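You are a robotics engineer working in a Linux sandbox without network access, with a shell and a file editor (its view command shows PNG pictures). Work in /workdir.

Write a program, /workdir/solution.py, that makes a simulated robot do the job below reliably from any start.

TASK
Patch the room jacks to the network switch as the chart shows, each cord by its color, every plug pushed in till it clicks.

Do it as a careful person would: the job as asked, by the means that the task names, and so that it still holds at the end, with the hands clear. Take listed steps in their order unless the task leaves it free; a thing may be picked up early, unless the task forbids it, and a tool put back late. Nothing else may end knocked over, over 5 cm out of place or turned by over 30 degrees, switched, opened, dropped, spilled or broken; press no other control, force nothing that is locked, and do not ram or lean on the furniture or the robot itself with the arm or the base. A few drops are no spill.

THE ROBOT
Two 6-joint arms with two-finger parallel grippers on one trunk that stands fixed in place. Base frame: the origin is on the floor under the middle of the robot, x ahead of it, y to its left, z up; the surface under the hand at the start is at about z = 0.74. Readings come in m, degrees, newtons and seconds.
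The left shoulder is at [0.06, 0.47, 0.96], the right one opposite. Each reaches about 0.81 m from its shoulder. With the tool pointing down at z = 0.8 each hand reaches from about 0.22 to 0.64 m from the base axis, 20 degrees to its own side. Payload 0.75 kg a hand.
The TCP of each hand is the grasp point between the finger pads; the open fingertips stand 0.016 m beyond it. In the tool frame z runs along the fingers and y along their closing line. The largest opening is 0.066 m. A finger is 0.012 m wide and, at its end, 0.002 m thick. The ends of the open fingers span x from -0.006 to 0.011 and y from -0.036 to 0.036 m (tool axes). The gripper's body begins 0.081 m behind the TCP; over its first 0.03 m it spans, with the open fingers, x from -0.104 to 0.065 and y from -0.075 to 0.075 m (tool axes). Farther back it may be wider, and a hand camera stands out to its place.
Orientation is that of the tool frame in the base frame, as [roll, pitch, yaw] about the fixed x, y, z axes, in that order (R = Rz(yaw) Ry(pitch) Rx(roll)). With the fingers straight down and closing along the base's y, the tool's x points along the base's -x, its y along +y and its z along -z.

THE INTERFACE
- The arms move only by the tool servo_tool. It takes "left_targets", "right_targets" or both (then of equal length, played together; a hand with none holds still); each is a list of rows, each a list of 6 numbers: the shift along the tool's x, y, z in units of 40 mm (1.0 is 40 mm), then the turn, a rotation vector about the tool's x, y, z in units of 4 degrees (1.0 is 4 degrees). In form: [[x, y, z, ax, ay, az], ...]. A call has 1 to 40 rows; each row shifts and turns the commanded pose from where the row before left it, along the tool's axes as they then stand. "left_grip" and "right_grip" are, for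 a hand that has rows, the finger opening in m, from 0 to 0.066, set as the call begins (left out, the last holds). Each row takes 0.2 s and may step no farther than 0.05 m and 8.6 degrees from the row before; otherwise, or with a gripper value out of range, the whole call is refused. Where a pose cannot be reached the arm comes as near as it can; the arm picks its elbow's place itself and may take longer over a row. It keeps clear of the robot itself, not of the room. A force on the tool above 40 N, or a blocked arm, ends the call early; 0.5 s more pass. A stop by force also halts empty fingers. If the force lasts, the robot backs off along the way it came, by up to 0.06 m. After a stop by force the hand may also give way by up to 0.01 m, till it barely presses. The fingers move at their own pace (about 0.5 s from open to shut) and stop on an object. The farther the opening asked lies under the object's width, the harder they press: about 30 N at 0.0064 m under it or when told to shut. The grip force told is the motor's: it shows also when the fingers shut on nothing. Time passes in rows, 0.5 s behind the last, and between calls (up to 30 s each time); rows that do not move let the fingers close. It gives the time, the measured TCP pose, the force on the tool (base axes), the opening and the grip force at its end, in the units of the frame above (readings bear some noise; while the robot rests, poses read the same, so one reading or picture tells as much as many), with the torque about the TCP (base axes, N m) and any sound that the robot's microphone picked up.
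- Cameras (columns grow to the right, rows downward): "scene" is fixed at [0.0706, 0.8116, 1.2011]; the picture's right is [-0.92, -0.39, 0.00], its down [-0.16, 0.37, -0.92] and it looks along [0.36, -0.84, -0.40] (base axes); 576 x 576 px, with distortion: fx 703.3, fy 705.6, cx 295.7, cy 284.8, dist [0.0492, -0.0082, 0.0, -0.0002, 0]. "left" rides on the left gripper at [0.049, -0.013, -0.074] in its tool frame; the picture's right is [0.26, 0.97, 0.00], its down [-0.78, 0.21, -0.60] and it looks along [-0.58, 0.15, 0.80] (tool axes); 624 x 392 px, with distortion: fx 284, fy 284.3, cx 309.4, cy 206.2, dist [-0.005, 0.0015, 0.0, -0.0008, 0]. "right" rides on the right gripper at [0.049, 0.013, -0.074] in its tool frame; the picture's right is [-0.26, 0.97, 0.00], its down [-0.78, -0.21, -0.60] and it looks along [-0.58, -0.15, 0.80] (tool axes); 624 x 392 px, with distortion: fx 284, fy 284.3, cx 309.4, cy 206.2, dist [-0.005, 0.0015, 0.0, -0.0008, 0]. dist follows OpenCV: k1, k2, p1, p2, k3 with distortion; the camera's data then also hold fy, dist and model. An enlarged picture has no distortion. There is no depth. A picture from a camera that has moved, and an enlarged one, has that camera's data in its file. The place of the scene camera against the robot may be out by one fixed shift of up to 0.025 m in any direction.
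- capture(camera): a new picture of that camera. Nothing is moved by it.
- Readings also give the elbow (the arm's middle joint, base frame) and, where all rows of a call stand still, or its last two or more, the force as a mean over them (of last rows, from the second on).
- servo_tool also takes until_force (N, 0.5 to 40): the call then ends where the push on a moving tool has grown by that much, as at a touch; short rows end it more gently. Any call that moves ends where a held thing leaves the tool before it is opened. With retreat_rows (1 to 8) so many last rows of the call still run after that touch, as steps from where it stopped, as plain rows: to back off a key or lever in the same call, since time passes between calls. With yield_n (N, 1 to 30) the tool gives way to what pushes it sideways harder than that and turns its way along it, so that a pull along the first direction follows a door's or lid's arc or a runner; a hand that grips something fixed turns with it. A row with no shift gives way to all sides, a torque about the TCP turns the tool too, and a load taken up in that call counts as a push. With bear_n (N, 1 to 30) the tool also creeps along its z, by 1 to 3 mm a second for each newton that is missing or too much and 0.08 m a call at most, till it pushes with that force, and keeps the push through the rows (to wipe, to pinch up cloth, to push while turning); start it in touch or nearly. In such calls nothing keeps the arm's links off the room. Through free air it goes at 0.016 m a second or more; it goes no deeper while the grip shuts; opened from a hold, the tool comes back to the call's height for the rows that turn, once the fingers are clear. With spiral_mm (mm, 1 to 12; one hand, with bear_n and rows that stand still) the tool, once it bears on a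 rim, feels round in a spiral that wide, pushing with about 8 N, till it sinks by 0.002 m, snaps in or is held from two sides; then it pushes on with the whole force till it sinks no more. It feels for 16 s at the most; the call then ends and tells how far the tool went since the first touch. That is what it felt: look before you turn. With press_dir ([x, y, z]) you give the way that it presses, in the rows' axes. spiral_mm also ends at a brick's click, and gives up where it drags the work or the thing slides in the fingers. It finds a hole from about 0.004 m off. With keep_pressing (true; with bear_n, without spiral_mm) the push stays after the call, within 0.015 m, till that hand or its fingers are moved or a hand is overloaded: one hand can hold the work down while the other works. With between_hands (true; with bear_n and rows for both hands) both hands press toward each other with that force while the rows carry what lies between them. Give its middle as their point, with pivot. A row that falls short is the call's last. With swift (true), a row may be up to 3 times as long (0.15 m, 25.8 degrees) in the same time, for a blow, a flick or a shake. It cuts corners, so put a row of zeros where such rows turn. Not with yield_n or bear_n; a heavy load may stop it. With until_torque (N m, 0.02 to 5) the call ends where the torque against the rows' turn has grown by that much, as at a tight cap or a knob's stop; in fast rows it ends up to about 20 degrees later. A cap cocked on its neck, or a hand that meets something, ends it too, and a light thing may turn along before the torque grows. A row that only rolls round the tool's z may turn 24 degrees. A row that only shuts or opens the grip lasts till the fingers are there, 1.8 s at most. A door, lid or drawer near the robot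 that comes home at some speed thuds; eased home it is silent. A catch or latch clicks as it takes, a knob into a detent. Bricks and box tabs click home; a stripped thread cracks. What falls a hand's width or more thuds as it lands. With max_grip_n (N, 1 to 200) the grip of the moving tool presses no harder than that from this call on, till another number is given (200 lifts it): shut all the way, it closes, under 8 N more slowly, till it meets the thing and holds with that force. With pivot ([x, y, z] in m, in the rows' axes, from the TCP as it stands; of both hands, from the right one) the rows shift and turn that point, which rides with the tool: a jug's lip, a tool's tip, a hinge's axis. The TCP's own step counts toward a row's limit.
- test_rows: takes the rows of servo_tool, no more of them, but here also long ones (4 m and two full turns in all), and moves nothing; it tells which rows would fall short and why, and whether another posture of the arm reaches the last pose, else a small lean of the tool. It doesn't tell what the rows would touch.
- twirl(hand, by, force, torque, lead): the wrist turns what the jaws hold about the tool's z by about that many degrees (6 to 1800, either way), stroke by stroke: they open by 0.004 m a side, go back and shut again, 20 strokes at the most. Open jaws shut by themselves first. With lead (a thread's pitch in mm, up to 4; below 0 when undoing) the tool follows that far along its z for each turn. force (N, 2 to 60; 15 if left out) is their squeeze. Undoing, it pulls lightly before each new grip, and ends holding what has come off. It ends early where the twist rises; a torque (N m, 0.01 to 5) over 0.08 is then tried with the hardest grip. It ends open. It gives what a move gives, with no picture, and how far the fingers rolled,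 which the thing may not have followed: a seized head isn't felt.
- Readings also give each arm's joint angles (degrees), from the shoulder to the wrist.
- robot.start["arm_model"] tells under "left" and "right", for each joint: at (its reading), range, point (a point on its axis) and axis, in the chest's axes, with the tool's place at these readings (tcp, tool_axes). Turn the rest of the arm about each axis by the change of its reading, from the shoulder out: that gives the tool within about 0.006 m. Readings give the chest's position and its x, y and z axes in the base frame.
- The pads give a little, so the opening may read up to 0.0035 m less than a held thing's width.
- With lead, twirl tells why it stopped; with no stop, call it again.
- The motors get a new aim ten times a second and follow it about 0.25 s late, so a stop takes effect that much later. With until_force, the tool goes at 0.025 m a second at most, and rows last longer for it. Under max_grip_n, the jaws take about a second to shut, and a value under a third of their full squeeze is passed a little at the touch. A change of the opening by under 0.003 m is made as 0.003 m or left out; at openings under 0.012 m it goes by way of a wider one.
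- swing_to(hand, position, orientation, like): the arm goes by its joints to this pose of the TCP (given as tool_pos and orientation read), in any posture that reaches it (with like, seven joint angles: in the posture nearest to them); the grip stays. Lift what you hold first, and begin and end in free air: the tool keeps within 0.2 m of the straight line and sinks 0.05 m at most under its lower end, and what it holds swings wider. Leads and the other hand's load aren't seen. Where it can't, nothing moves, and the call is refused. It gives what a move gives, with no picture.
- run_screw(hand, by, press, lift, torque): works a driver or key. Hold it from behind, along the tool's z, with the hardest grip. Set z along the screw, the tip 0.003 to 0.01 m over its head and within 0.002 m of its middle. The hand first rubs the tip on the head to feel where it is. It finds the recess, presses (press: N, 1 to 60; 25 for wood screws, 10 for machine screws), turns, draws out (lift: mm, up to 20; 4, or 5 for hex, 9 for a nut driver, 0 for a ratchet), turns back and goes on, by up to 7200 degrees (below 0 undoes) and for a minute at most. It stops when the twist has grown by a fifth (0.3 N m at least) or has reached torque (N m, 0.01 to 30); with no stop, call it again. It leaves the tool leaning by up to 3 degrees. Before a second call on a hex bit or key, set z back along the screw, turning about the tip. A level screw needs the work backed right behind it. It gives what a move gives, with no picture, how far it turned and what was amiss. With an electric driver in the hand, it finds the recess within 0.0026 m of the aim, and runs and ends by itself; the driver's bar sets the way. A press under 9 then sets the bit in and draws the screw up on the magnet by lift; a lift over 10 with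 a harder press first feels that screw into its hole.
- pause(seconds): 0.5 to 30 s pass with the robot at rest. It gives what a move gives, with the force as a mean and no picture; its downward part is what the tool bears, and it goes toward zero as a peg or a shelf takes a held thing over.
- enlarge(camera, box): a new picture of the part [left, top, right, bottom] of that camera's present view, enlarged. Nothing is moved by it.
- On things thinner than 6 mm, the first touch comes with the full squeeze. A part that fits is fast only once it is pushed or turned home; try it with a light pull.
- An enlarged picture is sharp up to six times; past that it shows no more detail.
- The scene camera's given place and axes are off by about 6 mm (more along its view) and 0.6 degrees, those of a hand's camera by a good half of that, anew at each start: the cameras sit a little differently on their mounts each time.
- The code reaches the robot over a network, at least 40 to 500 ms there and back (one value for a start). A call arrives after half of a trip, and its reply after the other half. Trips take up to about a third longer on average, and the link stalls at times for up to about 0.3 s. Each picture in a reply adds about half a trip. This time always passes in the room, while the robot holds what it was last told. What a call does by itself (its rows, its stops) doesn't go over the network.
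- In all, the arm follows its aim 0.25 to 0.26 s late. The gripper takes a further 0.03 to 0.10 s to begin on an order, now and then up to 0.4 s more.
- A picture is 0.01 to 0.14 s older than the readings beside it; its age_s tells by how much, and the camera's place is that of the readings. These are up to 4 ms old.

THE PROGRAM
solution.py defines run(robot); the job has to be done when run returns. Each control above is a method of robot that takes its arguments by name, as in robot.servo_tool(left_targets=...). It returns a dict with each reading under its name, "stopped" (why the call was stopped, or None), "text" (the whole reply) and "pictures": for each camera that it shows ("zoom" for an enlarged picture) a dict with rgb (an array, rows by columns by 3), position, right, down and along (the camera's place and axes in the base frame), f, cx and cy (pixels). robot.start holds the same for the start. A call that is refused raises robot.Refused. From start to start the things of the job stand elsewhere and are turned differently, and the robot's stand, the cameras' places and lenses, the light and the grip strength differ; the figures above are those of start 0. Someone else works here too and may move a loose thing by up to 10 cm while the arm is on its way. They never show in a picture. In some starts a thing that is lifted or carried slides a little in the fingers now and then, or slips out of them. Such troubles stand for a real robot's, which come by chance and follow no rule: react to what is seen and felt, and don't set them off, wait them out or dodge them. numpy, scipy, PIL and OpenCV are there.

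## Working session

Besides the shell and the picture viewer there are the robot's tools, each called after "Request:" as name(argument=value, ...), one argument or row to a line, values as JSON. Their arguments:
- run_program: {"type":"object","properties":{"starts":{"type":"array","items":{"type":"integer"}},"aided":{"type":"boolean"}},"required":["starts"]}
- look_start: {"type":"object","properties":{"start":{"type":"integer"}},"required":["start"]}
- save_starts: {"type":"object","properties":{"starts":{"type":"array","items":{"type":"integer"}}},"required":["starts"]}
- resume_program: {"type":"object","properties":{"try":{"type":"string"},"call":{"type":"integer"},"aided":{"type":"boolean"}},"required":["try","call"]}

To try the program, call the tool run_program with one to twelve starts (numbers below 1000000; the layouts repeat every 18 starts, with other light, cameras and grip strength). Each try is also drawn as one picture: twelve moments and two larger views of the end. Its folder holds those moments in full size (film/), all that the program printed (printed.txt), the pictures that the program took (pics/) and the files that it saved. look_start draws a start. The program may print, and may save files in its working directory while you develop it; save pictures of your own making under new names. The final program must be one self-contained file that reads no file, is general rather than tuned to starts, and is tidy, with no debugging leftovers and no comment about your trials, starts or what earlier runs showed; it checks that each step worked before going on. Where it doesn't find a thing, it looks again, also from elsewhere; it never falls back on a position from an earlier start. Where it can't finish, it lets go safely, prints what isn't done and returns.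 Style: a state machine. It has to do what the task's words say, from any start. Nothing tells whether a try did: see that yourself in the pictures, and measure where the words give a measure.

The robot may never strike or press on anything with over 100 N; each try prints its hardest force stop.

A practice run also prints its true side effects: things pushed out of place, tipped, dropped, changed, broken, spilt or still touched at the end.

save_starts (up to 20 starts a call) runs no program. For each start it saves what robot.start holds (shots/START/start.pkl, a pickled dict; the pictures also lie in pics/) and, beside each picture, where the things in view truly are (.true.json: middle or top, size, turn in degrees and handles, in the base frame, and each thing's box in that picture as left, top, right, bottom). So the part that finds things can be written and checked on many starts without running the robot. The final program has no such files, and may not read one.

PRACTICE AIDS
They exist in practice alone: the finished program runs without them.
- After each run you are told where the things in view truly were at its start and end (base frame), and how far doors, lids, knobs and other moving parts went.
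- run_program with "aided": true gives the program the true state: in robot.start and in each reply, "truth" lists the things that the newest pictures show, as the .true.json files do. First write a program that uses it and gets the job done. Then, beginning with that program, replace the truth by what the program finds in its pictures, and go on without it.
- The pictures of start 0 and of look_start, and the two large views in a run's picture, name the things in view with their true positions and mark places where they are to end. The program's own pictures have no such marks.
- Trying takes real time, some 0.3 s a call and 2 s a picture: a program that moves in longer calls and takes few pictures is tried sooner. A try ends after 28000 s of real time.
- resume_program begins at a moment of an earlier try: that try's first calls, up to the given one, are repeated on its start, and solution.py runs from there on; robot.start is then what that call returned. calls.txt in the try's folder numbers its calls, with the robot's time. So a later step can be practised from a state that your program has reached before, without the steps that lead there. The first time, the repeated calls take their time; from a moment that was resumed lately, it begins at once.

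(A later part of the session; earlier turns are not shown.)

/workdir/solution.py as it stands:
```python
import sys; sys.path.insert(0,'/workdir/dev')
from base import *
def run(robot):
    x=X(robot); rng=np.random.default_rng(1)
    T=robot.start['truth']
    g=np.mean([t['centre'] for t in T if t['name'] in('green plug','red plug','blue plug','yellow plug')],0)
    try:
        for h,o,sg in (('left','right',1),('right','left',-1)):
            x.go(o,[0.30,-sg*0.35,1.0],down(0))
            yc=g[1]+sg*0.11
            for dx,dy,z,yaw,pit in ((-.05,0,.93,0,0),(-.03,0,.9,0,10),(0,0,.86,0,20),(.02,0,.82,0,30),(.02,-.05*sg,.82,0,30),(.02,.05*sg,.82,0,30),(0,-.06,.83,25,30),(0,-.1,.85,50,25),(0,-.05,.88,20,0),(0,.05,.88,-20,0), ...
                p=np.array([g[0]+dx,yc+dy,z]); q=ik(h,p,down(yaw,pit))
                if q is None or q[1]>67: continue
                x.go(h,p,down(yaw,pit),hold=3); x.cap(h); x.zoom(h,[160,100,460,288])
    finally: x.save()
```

```bash
cd /workdir && ls -la . src dev tmp | head -100 && cat build.sh && cat src/10_geometry.py
```

```text
.:
total 44
drwxr-xr-x  9 agent agent 4096 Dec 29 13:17 .
drwxr-xr-x 22 root  root  4096 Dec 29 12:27 ..
-rwxr-xr-x  1 agent agent  149 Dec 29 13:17 build.sh
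drwxr-xr-x  3 agent agent 4096 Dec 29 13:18 dev
drwxr-xr-x  2 agent agent 4096 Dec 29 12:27 pics
drwxr-xr-x  9 agent agent 4096 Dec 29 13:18 runs
drwxr-xr-x 20 agent agent 4096 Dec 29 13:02 shots
-rw-r--r--  1 agent agent  950 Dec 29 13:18 solution.py
drwxr-xr-x  2 agent agent 4096 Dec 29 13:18 src
drwxr-xr-x  3 agent agent 4096 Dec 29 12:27 start0
drwxr-xr-x  2 agent agent 4096 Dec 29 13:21 tmp

dev:
total 68
drwxr-xr-x 3 agent agent  4096 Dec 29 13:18 .
drwxr-xr-x 9 agent agent  4096 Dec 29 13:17 ..
drwxr-xr-x 2 agent agent  4096 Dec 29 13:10 __pycache__
-rw-r--r-- 1 agent agent  2410 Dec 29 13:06 base.py
-rw-r--r-- 1 agent agent  1173 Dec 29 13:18 dbg.py
-rw-r--r-- 1 agent agent  2463 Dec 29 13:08 geo.py
-rw-r--r-- 1 agent agent  1492 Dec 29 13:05 kin.py
-rw-r--r-- 1 agent agent 25245 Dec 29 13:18 main.py
-rw-r--r-- 1 agent agent  4718 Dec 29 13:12 plugfit0.py
-rw-r--r-- 1 agent agent  1983 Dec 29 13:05 reach.py

src:
total 36
drwxr-xr-x 2 agent agent  4096 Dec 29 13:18 .
drwxr-xr-x 9 agent agent  4096 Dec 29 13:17 ..
-rw-r--r-- 1 agent agent  3802 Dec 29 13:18 10_geometry.py
-rw-r--r-- 1 agent agent 21443 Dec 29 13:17 20_view.py

tmp:
total 10844
drwxr-xr-x 2 agent agent    4096 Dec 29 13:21 .
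drwxr-xr-x 9 agent agent    4096 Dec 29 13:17 ..
-rw-r--r-- 1 agent agent   48198 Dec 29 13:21 D.pkl
-rw-r--r-- 1 agent agent  380736 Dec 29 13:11 a.png
-rw-r--r-- 1 agent agent  299521 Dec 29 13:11 b.png
-rw-r--r-- 1 agent agent     957 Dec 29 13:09 ba.pkl
-rw-r--r-- 1 agent agent  381565 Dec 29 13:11 c.png
-rw-r--r-- 1 agent agent 1296108 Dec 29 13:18 m.png
-rw-r--r-- 1 agent agent     835 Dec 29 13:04 m.py
-rw-r--r-- 1 agent agent 2982466 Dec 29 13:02 scenes0.png
-rw-r--r-- 1 agent agent 2901791 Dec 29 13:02 scenes1.png
-rw-r--r-- 1 agent agent 2736091 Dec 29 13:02 scenes2.png
-rw-r--r-- 1 agent agent     599 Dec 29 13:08 t1.py
-rw-r--r-- 1 agent agent    1780 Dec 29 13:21 t10.py
-rw-r--r-- 1 agent agent    1296 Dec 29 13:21 t11.py
-rw-r--r-- 1 agent agent    2916 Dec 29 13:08 t2.py
-rw-r--r-- 1 agent agent    1462 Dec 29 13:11 t3.py
-rw-r--r-- 1 agent agent    1652 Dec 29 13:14 t4.py
-rw-r--r-- 1 agent agent     793 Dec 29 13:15 t5.py
-rw-r--r-- 1 agent agent    2027 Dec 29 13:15 t6.py
-rw-r--r-- 1 agent agent     597 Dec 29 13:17 t7.py
-rw-r--r-- 1 agent agent    2076 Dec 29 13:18 t8.py
-rw-r--r-- 1 agent agent    1698 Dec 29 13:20 t9.py
#!/bin/sh
# build.sh [footer]: joins src/ into dev/main.py and solution.py
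cd /workdir; cat src/*.py > dev/main.py; cat dev/main.py $1 > solution.py
import itertools

import cv2
import numpy as np
from scipy.ndimage import gaussian_filter1d
from scipy.spatial.transform import Rotation

MM = 0.001
DEG = np.pi / 180
TABLE_Z = 0.74
COLOURS = ("blue", "red", "green", "yellow")

# Panel frame: origin on the front faces, midway along the row of jacks; x into the jacks, z up.
ROOM_JACKS = 175 * MM - 30 * MM * np.arange(6)
SWITCH_JACKS = -55 * MM - 30 * MM * np.arange(5)
JACK_Y = np.concatenate([ROOM_JACKS, SWITCH_JACKS])
JACK_HALF = np.array([6.5, 4.53]) * MM
JACK_Z = TABLE_Z + 50 * MM
BOX_BOTTOM, BOX_TOP, BOX_DEPTH, BOX_MARGIN = -30.3 * MM, 39.5 * MM, 75 * MM, 23 * MM

# Plug frame: origin where the nose meets the boot; x toward the tip, z toward the contacts.
NOSE = np.array([[0, -5.9, -4.4], [12.7, 5.9, 4.4]]) * MM
BOOT = np.array([[-23.3, -7.0, -6.5], [0, 7.0, 6.5]]) * MM
CONE = np.array([[-36.0, -4.6, -4.6], [-23.3, 4.6, 4.6]]) * MM
NOSE_ROUNDING, BOOT_ROUNDING = 0.2 * MM, 2.0 * MM

# A finger in tool axes, y counted outward from its pad.
TIP_FRONT = np.array([0, -0.1, 16]) * MM
TIP_BACK = np.array([9.6, -0.1, 16]) * MM
FINGER_RIDGE = np.array([-16, 4.4, -30]) * MM
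FINGER_PARTS = (
    np.array([[0, -0.1, 16], [9.8, -0.1, 16], [10.2, 2.5, 16], [0, 2.5, 16], [-16, 4.4, -30],
              [20, 2.2, -30], [21, 24, -28], [-16, 24, -28]]) * MM,
    np.array([[-16, 4.4, -30], [20, 2.2, -30], [21, 33, -24], [-16, 33, -24], [-20, 6, -62],
              [20, 4, -62], [20, 52, -62], [-20, 52, -62], [20, 46, -34], [-20, 46, -34]]) * MM,
)


# ---------------------------------------------------------------- frames

def frame(position=(0, 0, 0), roll=0.0, pitch=0.0, yaw=0.0):
    """A 4 x 4 pose from a position and fixed-axis angles in degrees."""
    pose = np.eye(4)
    pose[:3, :3] = Rotation.from_euler("xyz", [roll, pitch, yaw], degrees=True).as_matrix()
    pose[:3, 3] = position
    return pose


def from_vector(vector):
    pose = np.eye(4)
    pose[:3, :3] = Rotation.from_rotvec(vector[3:]).as_matrix()
    pose[:3, 3] = vector[:3]
    return pose


def to_vector(pose):
    return np.concatenate([pose[:3, 3], Rotation.from_matrix(pose[:3, :3]).as_rotvec()])


def inverse(pose):
    result = np.eye(4)
    result[:3, :3] = pose[:3, :3].T
    result[:3, 3] = -pose[:3, :3].T @ pose[:3, 3]
    return result


def apply(pose, points):
    return np.asarray(points) @ pose[:3, :3].T + pose[:3, 3]


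def shifted(pose, shift):
    result = pose.copy()
    result[:3, 3] += shift
    return result


def unit(vectors):
    return vectors / (np.linalg.norm(vectors, axis=-1, keepdims=True) + 1e-12)


def heading(pose):
    return np.arctan2(pose[1, 0], pose[0, 0]) / DEG


def wrap(degrees):
    return (degrees + 180) % 360 - 180


def ramp(values, low, high):
    return np.clip((values - low) / (high - low), 0, 1)


def grid(*axes):
    return np.stack(np.meshgrid(*axes, indexing="ij"), -1).reshape(-1, len(axes))


def corners(box):
    return grid(*np.asarray(box).T)


def spread(shift_mm, turn_degrees):
    """Standard deviations of a pose: three shifts, then three turns."""
    return np.concatenate([np.ones(3) * shift_mm * MM, np.ones(3) * turn_degrees * DEG])


def behind_box(eye, points, box):
    """Which points the box hides from the eye."""
    sight = points - eye + 1e-12
    near, far = (box[0] - eye) / sight, (box[1] - eye) / sight
    enter, leave = np.minimum(near, far).max(-1), np.maximum(near, far).min(-1)
    return (enter < leave) & (enter < 0.997) & (leave > 0)


def camera_pose(picture):
    u, _, v = np.linalg.svd(np.column_stack([picture["right"], picture["down"], picture["along"]]))
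    pose = np.eye(4)
    pose[:3, :3], pose[:3, 3] = u @ v, picture["position"]
    return pose


def finger_points(points, side, opening):
    return (points + [0, opening / 2, 0]) * [1, side, 1]
```

```bash
cd /workdir && cat src/20_view.py
```

```text
# ---------------------------------------------------------------- pictures

class View:
    """A hand camera's picture. It projects points that are given in that hand's tool frame."""

    def __init__(self, picture, mount, opening, cast=(0.0, 0.0)):
        self.matrix = np.array([[picture["f"], 0, picture["cx"]],
                                [0, picture.get("fy", picture["f"]), picture["cy"]], [0, 0, 1]])
        self.rgb = np.ascontiguousarray(picture["rgb"])
        if np.any(picture.get("dist", 0)):
            self.rgb = cv2.undistort(self.rgb, self.matrix, np.array(picture["dist"], float))
        self.size = np.array(self.rgb.shape[1::-1])
        self.focal, self.mount, self.opening = picture["f"], mount, opening
        smooth = cv2.GaussianBlur(self.rgb.astype(np.float32), (0, 0), 0.7) + 3
        self.tone = np.sqrt(smooth)
        self.bright = self.tone.max(2)
        self.warm = np.log(smooth[..., 0] / smooth[..., 1]) - np.float32(cast[0])
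        self.sallow = np.log(smooth[..., 1] / smooth[..., 2]) - np.float32(cast[1])
        self.maps = {}
        self.clear = self._clear_of_fingers()

    def _clear_of_fingers(self):
        mask = np.zeros(self.rgb.shape[:2], np.uint8)
        for side, part in itertools.product((1, -1), FINGER_PARTS):
            pixels = self.project(finger_points(part, side, self.opening))
            cv2.fillConvexPoly(mask, cv2.convexHull(pixels.round().astype(np.int32)), 1)
        margin = 2 * int(1 + 0.003 * self.focal) + 1
        mask = cv2.dilate(mask, np.ones((margin, margin), np.uint8))
        mask[:2], mask[-2:], mask[:, :2], mask[:, -2:] = 1, 1, 1, 1
        return (1 - mask).astype(np.float32)

    def project(self, points):
        local = apply(inverse(self.mount), points)
        pixels = local[..., :2] / np.maximum(local[..., 2:], 4 * MM)
        return np.clip(pixels * np.diag(self.matrix)[:2] + self.matrix[:2, 2], -30000, 30000)

    def rays(self, pixels):
        flat = (np.asarray(pixels, float) - self.matrix[:2, 2]) / np.diag(self.matrix)[:2]
        return np.concatenate([flat, np.ones_like(flat[..., :1])], -1) @ self.mount[:3, :3].T

    def eye(self, pose):
        """The camera's place in the frame of a thing whose pose in the tool frame is given."""
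        return apply(inverse(pose), self.mount[:3, 3])

    def likeness(self, name):
        """How much each pixel has a cord's colour, a nose's grey or a finger's black (0 to 1)."""
        if name not in self.maps:
            warm, sallow = self.warm, self.sallow
            hue = np.hypot(warm + 0.03, sallow + 0.02)
            self.maps[name] = {
                "red": lambda: ramp(warm, 0.3, 0.55) * ramp(sallow, 0.55, 0.4),
                "green": lambda: ramp(warm, -0.05, -0.25) * ramp(sallow, 0.05, 0.2),
                "blue": lambda: ramp(warm + sallow, -0.2, -0.5) * ramp(sallow, -0.05, -0.2),
                "yellow": lambda: ramp(sallow, 0.45, 0.7) * ramp(abs(warm - 0.15), 0.3, 0.2),
                "grey": lambda: ramp(hue, 0.26, 0.13) * ramp(self.bright, 6.0, 7.5),
                "black": lambda: ramp(hue, 0.3, 0.17) * ramp(self.bright, 9.0, 7.5),
            }[name]().astype(np.float32)
        return self.maps[name]


def sample(image, pixels):
    """The image's values at any array of pixel places; 0 outside of it."""
    flat = pixels.reshape(-1, 2).astype(np.float32)
    padded = np.zeros((-(-max(len(flat), 1) // 1024) * 1024, 2), np.float32)
    padded[:len(flat)] = flat
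    values = cv2.remap(image, padded.reshape(-1, 1024, 2), None, cv2.INTER_LINEAR)
    return values.reshape(-1, *image.shape[2:])[:len(flat)].reshape(*pixels.shape[:-1], *image.shape[2:])


class Edges:
    """Points on a model's edges and the way to recognise them in an image.

    kind: "step" (the image rises outward), "line" (a ridge) or "any" (a change of colour).
    """

    def __init__(self, points, tangents, outward, image, kind, least, masked=True):
        self.points, self.tangents, self.outward = points, tangents, outward
        self.image, self.kind, self.least, self.masked = image, kind, least, masked

    def normals(self, view, pose):
        pixels = view.project(apply(pose, self.points))
        along = view.project(apply(pose, self.points + 0.1 * MM * self.tangents)) - pixels
        away = view.project(apply(pose, self.points + 0.1 * MM * self.outward)) - pixels
        normals = unit(along[:, ::-1] * [1, -1])
        return pixels, normals * np.where((normals * away).sum(1) < 0, -1, 1)[:, None]

    def search(self, view, pose, reach):
        """Looks across each edge for its place in the image: points, pixels and normals found."""
        pixels, normals = self.normals(view, pose)
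        radius = max(2.0, reach * view.focal / np.linalg.norm(self.points - view.eye(pose), axis=1).mean())
        steps = np.arange(-radius - 2, radius + 2.01, 0.5)
        places = pixels[:, None] + steps[:, None] * normals[:, None]
        sideways = normals[:, None, ::-1] * [1, -1]
        profile = sum(sample(self.image, places + k * sideways) for k in (-1.5, 0, 1.5)) / 3
        if self.kind == "line":
            response = -8 * gaussian_filter1d(profile, 2.0, axis=1, order=2)
        else:
            response = 2 * gaussian_filter1d(profile, 1.4, axis=1, order=1)
        if self.kind == "any":
            response = np.linalg.norm(response, axis=2)
        usable = sample(view.clear if self.masked else np.ones_like(view.clear), places) > 0.99
        peak = np.zeros_like(usable)
        peak[:, 1:-1] = (response[:, 1:-1] >= response[:, :-2]) & (response[:, 1:-1] > response[:, 2:])
        rating = response * peak * usable * (abs(steps) <= radius) * (1 - 0.5 * (steps / (radius + 2)) ** 2)
        best = rating.argmax(1).clip(1, len(steps) - 2)
        before, at, after = (response[np.arange(len(best)), best + k] for k in (-1, 0, 1))
        offset = steps[best] + 0.25 * (before - after) / np.minimum(before - 2 * at + after, -1e-9)
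        expected = usable[:, len(steps) // 2]
        found = expected & (rating.max(1) > self.least)
        return self.points[found], (pixels + offset[:, None] * normals)[found], normals[found], expected.sum()


def straight_edges(segments, spacing):
    """Points, tangents and outward directions along (start, end, outward) segments."""
    points, tangents, outward = [], [], []
    for start, end, out in segments:
        start, end = np.asarray(start), np.asarray(end)
        count = max(3, int(np.linalg.norm(end - start) / spacing))
        points.append(start + (np.arange(count)[:, None] + 1) / (count + 1) * (end - start))
        tangents.append(np.tile(unit(end - start), (count, 1)))
        outward.append(np.tile(out, (count, 1)))
    return np.vstack(points), np.vstack(tangents), np.vstack(outward)


def fit_pose(views, outline, pose, deviations, reaches_mm, prior=None):
    """Fits a thing's pose in the tool frame to its edges.

    outline(view, pose) lists the Edges to look for. Returns the pose, the share of the expected
    edge points that were found where the pose puts them, and their number.
    """
    prior = pose if prior is None else prior
    good = expected = 0
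    for reach in reaches_mm:
        matches = [(view, *edges.search(view, pose, reach * MM))
                   for view in views for edges in outline(view, pose) if len(edges.points)]
        expected = sum(match[4] for match in matches)
        for _ in range(4):
            normal = np.diag(deviations ** -2.0)
            gradient = normal @ to_vector(inverse(prior) @ pose)
            good = 0
            for view, points, pixels, normals, _count in matches:
                to_camera = inverse(view.mount) @ pose
                local = apply(to_camera, points)
                depth = np.maximum(local[:, 2:], 4 * MM)
                error = ((view.project(apply(pose, points)) - pixels) * normals).sum(1)
                lever = np.hstack([normals, -(normals * local[:, :2]).sum(1, keepdims=True) / depth])
                lever = lever * view.focal / depth @ to_camera[:3, :3]
                jacobian = np.hstack([lever, np.cross(points, lever)])
                scale = np.maximum(0.5, 0.25 * reach * MM * view.focal / depth[:, 0])
                weight = 0.5 / (scale ** 2 + error ** 2) * (abs(error) < 6 * scale)
                normal += jacobian.T @ (jacobian * weight[:, None])
                gradient += jacobian.T @ (weight * error)
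                good += (abs(error) < np.maximum(1.0, 0.15 * MM * view.focal / depth[:, 0])).sum()
            pose = pose @ from_vector(-np.linalg.solve(normal, gradient))
    return pose, good / max(expected, 1), good


def best_shift(view, edges, pose, shifts):
    """Of the shifts (in the thing's frame), the one that lays its step edges best on the image's."""
    pixels, normals = edges.normals(view, pose)
    scale = view.focal / np.linalg.norm(edges.points - view.eye(pose), axis=1).mean()
    blur = max(0.8, 0.3 * MM * scale)
    smooth = cv2.GaussianBlur(edges.image, (0, 0), blur)
    slope = np.dstack(np.gradient(smooth)[::-1]) * (blur + 0.7)
    if edges.masked:
        slope = slope * view.clear[..., None]
    near = (abs(pixels - view.size / 2) < view.size / 2 + abs(shifts).max() * scale).all(1)
    places = view.project(apply(pose, edges.points[near] + shifts[:, None]))
    rating = np.clip((sample(slope.astype(np.float32), places) * normals[near]).sum(2) / edges.least, -1, 2).sum(1)
    return pose @ frame(shifts[rating.argmax()])


# ---------------------------------------------------------------- fingers

def finger_edges(view, image, least):
    segments = []
    for side in (1, -1):
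        front, back, ridge = finger_points(np.array([TIP_FRONT, TIP_BACK, FINGER_RIDGE]), side, view.opening)
        segments += [(front, back, (0, -side, 0.3)), (front, (front + ridge) / 2, (0, -side, 0))]
    return Edges(*straight_edges(segments, 0.8 * MM), image, "step", least, masked=False)


def fit_fingers(views):
    """Where the pictures show the fingers against where the mount puts them: a pose, and its quality."""
    shifts = grid(*[np.arange(-14, 14.1, 1.0) * MM] * 3)
    rating = np.zeros(len(shifts))
    for view in views:
        inside, outside = [], []
        for side in (1, -1):
            inside.append(finger_points(np.array([[1.5, 0.5, 15], [8.5, 0.7, 15], [5, 0.8, 14], [-1, 2, 9], [-3, 2.5, 3],
                                                  [10, 3, 9], [11, 6, 3]]) * MM, side, view.opening))
            outside.append(finger_points(np.array([[0, -1.5, 16], [5, -1.5, 16], [9.6, -1.5, 16], [-2.5, -1, 9],
                                                   [-4.5, -0.5, 3], [12, 0, 17.5], [14.5, 4, 15], [16, 8, 11]]) * MM,
                                         side, view.opening))
        for points, sign in ((np.vstack(inside), 1), (np.vstack(outside), -1)):
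            rating += sign * sample(view.likeness("black"), view.project(points + shifts[:, None])).mean(1)
    pose = frame(shifts[(rating - np.linalg.norm(shifts, axis=1)).argmax()])
    pose, _, _ = fit_pose(views, lambda view, _: [finger_edges(view, -view.likeness("black"), 0.08)],
                          pose, spread(5, 0.1), (2.0, 1.0))
    pose, share, _ = fit_pose(views, lambda view, _: [finger_edges(view, view.bright, 0.1)],
                              pose, spread(2, 0.35), (0.6, 0.3, 0.2))
    return pose, share


# ---------------------------------------------------------------- panel

def jack_corners(jack):
    half = JACK_HALF * [[1, -1], [-1, -1], [-1, 1], [1, 1]]
    return np.column_stack([np.zeros(4), JACK_Y[jack] + half[:, 0], half[:, 1]])


def box_of(jacks):
    return np.array([[0, jacks[-1] - BOX_MARGIN, BOX_BOTTOM], [BOX_DEPTH, jacks[0] + BOX_MARGIN, BOX_TOP]])


def jack_edges(view, jacks, spacing=1.0 * MM):
    segments = []
    for jack in jacks:
        quad = jack_corners(jack)
        segments += [(quad[k], quad[(k + 1) % 4], out)
                     for k, out in enumerate([(0, 0, -1), (0, -1, 0), (0, 0, 1), (0, 1, 0)])]
    return Edges(*straight_edges(segments, spacing), view.bright, "step", 0.35)


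def panel_outline(view, empty_jacks):
    """The openings of the empty jacks, the lines between the jacks and the boxes' lower edges."""
    found = [jack_edges(view, empty_jacks)]
    for row, sign, lines in ((ROOM_JACKS, -1, ROOM_JACKS[1:] + 15 * MM), (SWITCH_JACKS, 1, SWITCH_JACKS[1:] + 15 * MM)):
        upright = [((0, y, -10 * MM), (0, y, 31 * MM), (0, 1, 0)) for y in lines]
        found.append(Edges(*straight_edges(upright, 2 * MM), sign * view.tone[..., 1], "line", 0.15))
        lower = [((0, row[0] + 18 * MM, BOX_BOTTOM), (0, row[-1] - 18 * MM, BOX_BOTTOM), (0, 0, 1))]
        found.append(Edges(*straight_edges(lower, 4 * MM), view.tone[..., 2], "step", 0.25))
    return found


def dark_quads(view):
    """Four-cornered dark spots, as pixel corners."""
    quads = []
    for level in (5.0, 6.0, 7.0, 8.0, 9.5):
        contours, _ = cv2.findContours((view.bright < level).astype(np.uint8), cv2.RETR_LIST, cv2.CHAIN_APPROX_NONE)
        for contour in contours:
            area = cv2.contourArea(contour)
            if not 15 < area < 9000:
                continue
            hull = cv2.convexHull(contour)
            quad = cv2.approxPolyDP(hull, 0.06 * cv2.arcLength(hull, True), True)
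            if len(quad) != 4 or area < 0.85 * cv2.contourArea(hull) or cv2.contourArea(quad) < 0.7 * area:
                continue
            quad = quad.reshape(4, 2).astype(float)
            if all(np.linalg.norm(quad.mean(0) - other.mean(0)) > 4 for other in quads):
                quads.append(quad)
    return quads


def jack_rows(view, tool):
    """Evenly spaced rows of jack openings: (places in the base frame from left to right, on blue)."""
    eye, spots = apply(tool, view.mount[:3, 3]), []
    for quad in dark_quads(view):
        rays = view.rays(np.vstack([quad.mean(0), quad])) @ tool[:3, :3].T
        if rays[0, 2] > -0.15 or rays[0, 0] < 0.2:
            continue
        middle = eye + rays[0] * (JACK_Z - eye[2]) / rays[0, 2]
        face = eye + rays[1:] * ((middle[0] - eye[0]) / rays[1:, :1])
        width, height = 2 * abs(face - middle).mean(0)[1:]
        if 7 * MM < width < 19 * MM and 4.5 * MM < height < 13 * MM:
            around = view.project(apply(inverse(tool), middle + np.array([[0, 0, -13], [0, 11, 0], [0, -11, 0]]) * MM))
            spots.append((middle, sample(view.likeness("blue"), around).mean() > 0.5))
    rows = []
    for blue in (False, True):
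        places = np.array([middle for middle, on_blue in spots if on_blue == blue])
        best = []
        for first, second in itertools.permutations(places, 2):
            step = second - first
            if not (22 * MM < np.linalg.norm(step) < 40 * MM and -step[1] > abs(step[0])):
                continue
            row = [first, second]
            while True:
                distances = np.linalg.norm(places - (2 * row[-1] - row[-2]), axis=1)
                if distances.min() > 5 * MM:
                    break
                row.append(places[distances.argmin()])
            best = max(best, row, key=len)
        if len(best) >= 3:
            rows.append((np.array(best), blue))
    return rows


def panel_from_row(view, tool, places, blue):
    """The panel's pose in the tool frame from one box's whole row of jacks."""
    row = SWITCH_JACKS if blue else ROOM_JACKS
    eye = apply(tool, view.mount[:3, 3])
    step = (places[-1] - places[0]) / (len(row) - 1)
    middle = eye + (places.mean(0) - eye) * 30 * MM / np.linalg.norm(step)
    pose = inverse(tool) @ frame(middle, yaw=np.arctan2(step[0], -step[1]) / DEG) @ frame((0, -row.mean(), 0))
    model = np.column_stack([0 * row, row, 0 * row])
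    pixels = view.project(apply(inverse(tool), places))
    weights = 1 / spread(30, (4, 4, 20))
    for _ in range(5):
        def misfit(change):
            return np.concatenate([(view.project(apply(pose @ from_vector(change), model)) - pixels).ravel(), change * weights])
        jacobian = np.column_stack([(misfit(1e-5 * axis) - misfit(np.zeros(6))) / 1e-5 for axis in np.eye(6)])
        pose = pose @ from_vector(-np.linalg.lstsq(jacobian, misfit(np.zeros(6)), rcond=None)[0])
    return pose


# ---------------------------------------------------------------- plugs

def box_outline(eye, box, rounding, spacing):
    """The outline of a rounded box as the eye sees it: points, tangents and outward directions."""
    inner, segments = box + [[rounding], [-rounding]], []
    for along, first_side, second_side in itertools.product(range(3), (0, 1), (0, 1)):
        i, j = (along + 1) % 3, (along + 2) % 3
        start, end = inner[0].copy(), inner[1].copy()
        start[i] = end[i] = inner[first_side, i]
        start[j] = end[j] = inner[second_side, j]
        sight = eye - start
        sign_i, sign_j = 2 * first_side - 1, 2 * second_side - 1
        if (sign_i * sight[i] > 0) == (sign_j * sight[j] > 0):
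            continue
        out = np.zeros(3)
        out[i], out[j] = sight[j], -sight[i]
        out = unit(out) * np.sign(out[i] * sign_i + out[j] * sign_j)
        segments.append((start + rounding * out, end + rounding * out, out))
    return straight_edges(segments, spacing)


def plug_outlines(eye, spacing):
    """The visible outlines of the boot and of the nose."""
    boot, nose = box_outline(eye, BOOT, BOOT_ROUNDING, spacing), box_outline(eye, NOSE, NOSE_ROUNDING, spacing)
    boot_seen = ~behind_box(eye, boot[0], NOSE) & ~behind_box(eye, boot[0], CONE)
    nose_seen = ~behind_box(eye, nose[0], BOOT + [[0, 0, 0], [0.3 * MM, 0, 0]]) & (nose[0][:, 0] > 1 * MM)
    return [part[boot_seen] for part in boot], [part[nose_seen] for part in nose]


def plug_by_colour(colour):
    def outline(view, pose):
        boot, nose = plug_outlines(view.eye(pose), 1.0 * MM)
        return [Edges(*boot, -view.likeness(colour), "step", 0.05), Edges(*nose, -view.likeness("grey"), "step", 0.05)]
    return outline


def plug_by_contrast(view, pose):
    boot, nose = plug_outlines(view.eye(pose), 0.8 * MM)
    return [Edges(*boot, view.tone, "any", 0.12), Edges(*nose, view.tone, "any", 0.12)]


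def rate_plug(view, colour, pose, shifts):
    """How well a plug explains the picture (up to 1) at the pose, moved by each of the shifts (tool axes)."""
    eye = view.eye(pose)
    boot, nose = plug_outlines(eye, 3.5 * MM)
    in_boot = grid([-20, -14, -8, -3], [-4.5, 0, 4.5], [-3, 5]) * MM
    in_nose = grid([2, 5, 8, 11], [-4, 0, 4], [-2, 4]) * MM
    in_cone = grid([-34, -31, -28, -25], [-1, 1], [1]) * MM
    off_boot, off_nose = boot[0] + 2.2 * MM * boot[2], nose[0] + 2.2 * MM * nose[2]
    parts = ((in_boot[~behind_box(eye, in_boot, NOSE)], colour, 0.4),
             (in_nose[~behind_box(eye, in_nose, BOOT)], "grey", 0.45),
             (in_cone, colour, 0.15),
             (off_boot[~behind_box(eye, off_boot, CONE)], colour, -0.45),
             (off_nose, colour, -0.1), (off_nose, "grey", -0.15))
    rating = np.zeros(len(shifts))
    for points, name, weight in parts:
        if len(points):
            pixels = view.project(apply(pose, points) + shifts[:, None])
            clear = sample(view.clear, pixels)
            rating += weight * (sample(view.likeness(name), pixels) * clear).sum(1) / np.maximum(clear.sum(1), 0.7 * len(points))
    return rating


def match_plug(view, tool, colour, place, headings):
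    """The best pose (tool frame) of a plug that lies with its boot near the place, and its rating."""
    to_tool = inverse(tool)
    sight = apply(to_tool, place) - view.mount[:3, 3]
    across = unit(np.cross(sight, to_tool[:3, 2] + [0.01, 0.02, 0]))
    axes = np.array([across, unit(np.cross(sight, across)), unit(sight)])
    steep = max(0.3, -unit(sight) @ to_tool[:3, 2])
    shifts = grid(np.arange(-6, 6.1, 2), np.arange(-6, 6.1, 2), np.array([-10, 0, 10]) / steep) * MM @ axes
    best = (-1.0, None)
    for yaw in headings:
        pose = to_tool @ frame(place, yaw=yaw) @ frame((-BOOT[:, 0].mean(), 0, 0))
        rating = rate_plug(view, colour, pose, shifts)
        if rating.max() > best[0]:
            best = (rating.max(), shifted(pose, shifts[rating.argmax()]))
    return best[1], best[0]


def fit_plug(views, colour, pose, deviations, reaches_mm=(3, 2, 1)):
    """Refines a plug's pose in the tool frame. Returns it and the share of its outline that fits."""
    rough, _, _ = fit_pose(views, plug_by_colour(colour), pose, deviations, reaches_mm)
    fine, share, count = fit_pose(views, plug_by_contrast, rough, deviations, (0.6, 0.4, 0.25), prior=pose)
    return fine, share * min(1.0, count / 25)


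def boot_places(view, tool, colour, middle, half_size):
    """Places on the table, within the given rectangle, where the colour lies thicker than a cord."""
    xs, ys = (np.arange(m - h, m + h, MM) for m, h in zip(middle, half_size))
    points = grid(xs, ys, [TABLE_Z + BOOT[1, 2]]).reshape(len(xs), len(ys), 3)
    seen = sample(view.likeness(colour) * view.clear, view.project(apply(inverse(tool), points)))
    thick = cv2.GaussianBlur(seen, (0, 0), 4.5)
    peaks = np.argwhere((thick == cv2.dilate(thick, np.ones((13, 13), np.uint8))) & (thick > 0.5))
    places = []
    for index in sorted(map(tuple, peaks), key=lambda at: -thick[at]):
        if all(np.linalg.norm(points[index] - other) > 7 * MM for other in places):
            places.append(points[index])
    return places
```

```bash
cd /workdir && cat dev/base.py dev/reach.py dev/dbg.py tmp/m.py; cat solution.py
```

```text
import numpy as np, pickle, time
from scipy.spatial.transform import Rotation as Rot
from reach import Rz,Ry,down,ik
np.set_printoptions(precision=4,suppress=True,linewidth=160)
def pose(r,h):
    return np.array(r[h+'_tool_pos']), Rot.from_euler('xyz',r[h+'_orientation'],degrees=True).as_matrix()
def rows_to(p0,R0,p1,R1,step=0.03,ang=6):
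    rv=Rot.from_matrix(R0.T@R1).as_rotvec()
    n=max(1,int(np.ceil(max(np.linalg.norm(p1-p0)/step,np.degrees(np.linalg.norm(rv))/ang))))
    rows=[];R=R0
    for i in range(n):
        rows.append(list(R.T@(p1-p0)/n/0.04)+list(np.degrees(rv)/n/4))
        R=R@Rot.from_rotvec(rv/n).as_matrix()
    return [[float(x) for x in r] for r in rows]
class X:
    def __init__(s,robot):
        s.robot=robot; s.last=robot.start; s.LOG=[]; s.truth=robot.start.get('truth')
        s.cmd={h:pose(robot.start,h) for h in ('left','right')}
    def rep(s,h,r,tag=''):
        s.last=r; p,R=pose(r,h); cp,cR=s.cmd[h]
        extra=[l for l in r['text'].split('\n') if not l.startswith(('t:','left_','right_','chest','left joints','right joints'))]
        print(f"{tag} t={r['t']} {h} p={p} d={(p-cp)*1000} dR={np.degrees(Rot.from_matrix(R@cR.T).as_rotvec()).round(1)} F={r.get(h+'_mean force',r[h+'_contact_force'])} w={r[h+'_grip_width']} g={r[h+'_grasp_force']} q={r[h+'_joint angles']} stop={r['stopped']} {extra}")
        s.LOG.append(dict(kind='move',h=h,tag=tag,cmd=s.cmd[h],r=r))
        if r['stopped'] or any('reach' in e for e in extra): s.cmd[h]=(p,R)
    def go(s,h,p,R=None,step=0.03,ang=6,hold=0,tag='go',**k):
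        if R is None: R=s.cmd[h][1]
        p=np.array(p,float)
        rows=rows_to(*s.cmd[h],p,R,step,ang)+[[0.]*6]*hold
        if 'grip' in k: k[h+'_grip']=k.pop('grip')
        r=s.robot.servo_tool(**{h+'_targets':rows},**k)
        s.cmd[h]=(p,R); s.rep(h,r,tag); return r
    def by(s,h,d,**k): return s.go(h,s.cmd[h][0]+np.array(d),**k)
    def cap(s,c,tag=''):
        r=s.robot.capture(camera=c); s.truth=r.get('truth')
        s.LOG.append(dict(kind='pic',h=c,tag=tag,pic=r['pictures'][c],r=s.last,truth=s.truth)); return r['pictures'][c]
    def zoom(s,c,box,tag=''):
        r=s.robot.enlarge(camera=c,box=[int(b) for b in box]); s.truth=r.get('truth')
        s.LOG.append(dict(kind='zoom',h=c,tag=tag,pic=r['pictures']['zoom'],r=s.last,truth=s.truth)); return r['pictures']['zoom']
    def save(s): pickle.dump(s.LOG,open('log.pkl','wb'))
import numpy as np
from scipy.spatial.transform import Rotation as Rot
def Rz(a): a=np.radians(a);c,s=np.cos(a),np.sin(a);return np.array([[c,-s,0],[s,c,0],[0,0,1]])
def Ry(a): a=np.radians(a);c,s=np.cos(a),np.sin(a);return np.array([[c,0,s],[0,1,0],[-s,0,c]])
def down(yaw,pitch=0): return Rz(yaw)@Ry(-pitch)@np.diag([-1.,1,-1])
def ik(h,p,R):
    sg=-1 if h=='left' else 1
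    S=np.array([0.06,-sg*0.47,0.96]); w=p-0.2*R[:,2]-S
    az=np.degrees(np.arctan2(w[1],w[0])); r=np.hypot(w[0],w[1]); z=w[2]
    a=np.hypot(0.0596,0.3); off=np.degrees(np.arctan2(0.0596,0.3)); b=0.3; d=np.hypot(r,z)
    c=(d*d-a*a-b*b)/(2*a*b)
    if abs(c)>1: return None
    el=np.degrees(np.arccos(c)); q3=el+off
    q2=np.degrees(np.arctan2(r,z)-np.arctan2(b*np.sin(np.radians(el)),a+b*c))-off
    M=(Rz(az)@Ry(q2+q3)).T@R
    q5=np.degrees(np.arccos(np.clip(M[2,2],-1,1))); q4=np.degrees(np.arctan2(M[1,2],M[0,2])); q6=np.degrees(np.arctan2(M[2,1],-M[2,0]))
    return np.array([sg*az,q2,q3,sg*q4,q5,sg*q6])
if __name__=='__main__':
    print(ik('right',np.array([0.2993,-0.1001,0.7908]),Rot.from_euler('xyz',[179.3,-0.8,-70.2],degrees=True).as_matrix()))
    print(ik('left',np.array([0.3665, 0.3031, 1.08]),down(0)))
    for name,yaw,z,xs in (('insert',0,0.775,[0.42,0.46,0.5,0.54]),('pick fwd',0,0.748,[0.25,0.3,0.35,0.4,0.45]),('pick +y',90,0.748,[0.22,0.3,0.4,0.5]),('pick -y',-90,0.748,[0.22,0.3,0.4,0.5])):
        print(name,'(left arm: least y reachable with q2<=68)')
        for pitch in (-30,-15,0,15,30,40,50):
            out=[]
            for x in xs:
                ys=[y for y in np.arange(0.45,-0.35,-0.005) if (q:=ik('left',np.array([x,y,z]),down(yaw,pitch))) is not None and q[1]<=68 and q[2]>14]
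                if ys:
                    q=ik('left',np.array([x,ys[-1],z]),down(yaw,pitch)); out.append(f'x{x}: {ys[-1]:.3f} q3={q[2]:.0f} q4={q[3]:.0f} q5={q[4]:.0f} q6={q[5]:.0f}')
                else: out.append(f'x{x}: -')
            print('  pitch',pitch,' | '.join(out))
import sys; sys.path.insert(0,'/workdir/dev')
from main import *; import pickle,time
np.set_printoptions(precision=2,suppress=True,linewidth=170)
def vec(T): return to_vector(T)/spread(1,1)
def rpy(T): return np.r_[T[:3,3]*1000,Rotation.from_matrix(T[:3,:3]).as_euler('xyz',degrees=True)]
def toolof(r,h): return frame(r[h+'_tool_pos'],*r[h+'_orientation'])
def draw(v,items,gamma=0.7,mask=False):
    im=(255*(v.rgb[...,::-1]/255.)**gamma).astype(np.uint8).copy()
    if mask: im[v.clear<.5,0]=120
    for P,col in items:
        for p in v.project(P): cv2.circle(im,tuple(p.round().astype(int)),1 if v.focal>500 else 0,col,-1)
    return im[::-1,::-1].copy()
def plugpts(v,T):
    b,n=plug_outlines(v.eye(T),1.5*MM); return apply(T,np.vstack([b[0],n[0]]))
def mont(ims,cols=3,out='/workdir/tmp/m.png',scale=1):
    if scale!=1: ims=[cv2.resize(i,None,fx=scale,fy=scale,interpolation=cv2.INTER_AREA) for i in ims]
    H=max(i.shape[0] for i in ims);W=max(i.shape[1] for i in ims); rows=(len(ims)+cols-1)//cols
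    M=np.zeros((rows*H,cols*W,3),np.uint8)
    for k,i in enumerate(ims): M[k//cols*H:k//cols*H+i.shape[0],k%cols*W:k%cols*W+i.shape[1]]=i
    cv2.imwrite(out,M)
import sys,cv2,numpy as np
def montage(files,out,cols=2,rot=True,scale=1):
    ims=[]
    for f in files:
        im=cv2.imread(f) if isinstance(f,str) else f
        if rot and im.shape[0]!=im.shape[1]: im=im[::-1,::-1].copy()
        if scale!=1: im=cv2.resize(im,None,fx=scale,fy=scale,interpolation=cv2.INTER_AREA if scale<1 else cv2.INTER_CUBIC)
        if isinstance(f,str): cv2.putText(im,f.split('/')[-1][:-4],(3,14),0,0.5,(0,255,255),1)
        ims.append(im)
    H=max(i.shape[0] for i in ims);W=max(i.shape[1] for i in ims)
    rows=(len(ims)+cols-1)//cols
    M=np.zeros((rows*H,cols*W,3),np.uint8)
    for k,i in enumerate(ims): M[k//cols*H:k//cols*H+i.shape[0],k%cols*W:k%cols*W+i.shape[1]]=i
    cv2.imwrite(out,M)
if __name__=='__main__':
    montage(sys.argv[3:],'tmp/m.png',int(sys.argv[1]),scale=float(sys.argv[2]))
import sys; sys.path.insert(0,'/workdir/dev')
from base import *
def run(robot):
    x=X(robot); rng=np.random.default_rng(1)
    T=robot.start['truth']
    g=np.mean([t['centre'] for t in T if t['name'] in('green plug','red plug','blue plug','yellow plug')],0)
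    try:
        for h,o,sg in (('left','right',1),('right','left',-1)):
            x.go(o,[0.30,-sg*0.35,1.0],down(0))
            yc=g[1]+sg*0.11
            for dx,dy,z,yaw,pit in ((-.05,0,.93,0,0),(-.03,0,.9,0,10),(0,0,.86,0,20),(.02,0,.82,0,30),(.02,-.05*sg,.82,0,30),(.02,.05*sg,.82,0,30),(0,-.06,.83,25,30),(0,-.1,.85,50,25),(0,-.05,.88,20,0),(0,.05,.88,-20,0),(0,.1,.85,-50,25),(0,.06,.83,-25,30),(-.08,0,.84,0,40),(0,0,.95,0,-15),(-.05,0,.93,0,0)):
                p=np.array([g[0]+dx,yc+dy,z]); q=ik(h,p,down(yaw,pit))
                if q is None or q[1]>67: continue
                x.go(h,p,down(yaw,pit),hold=3); x.cap(h); x.zoom(h,[160,100,460,288])
    finally: x.save()
```

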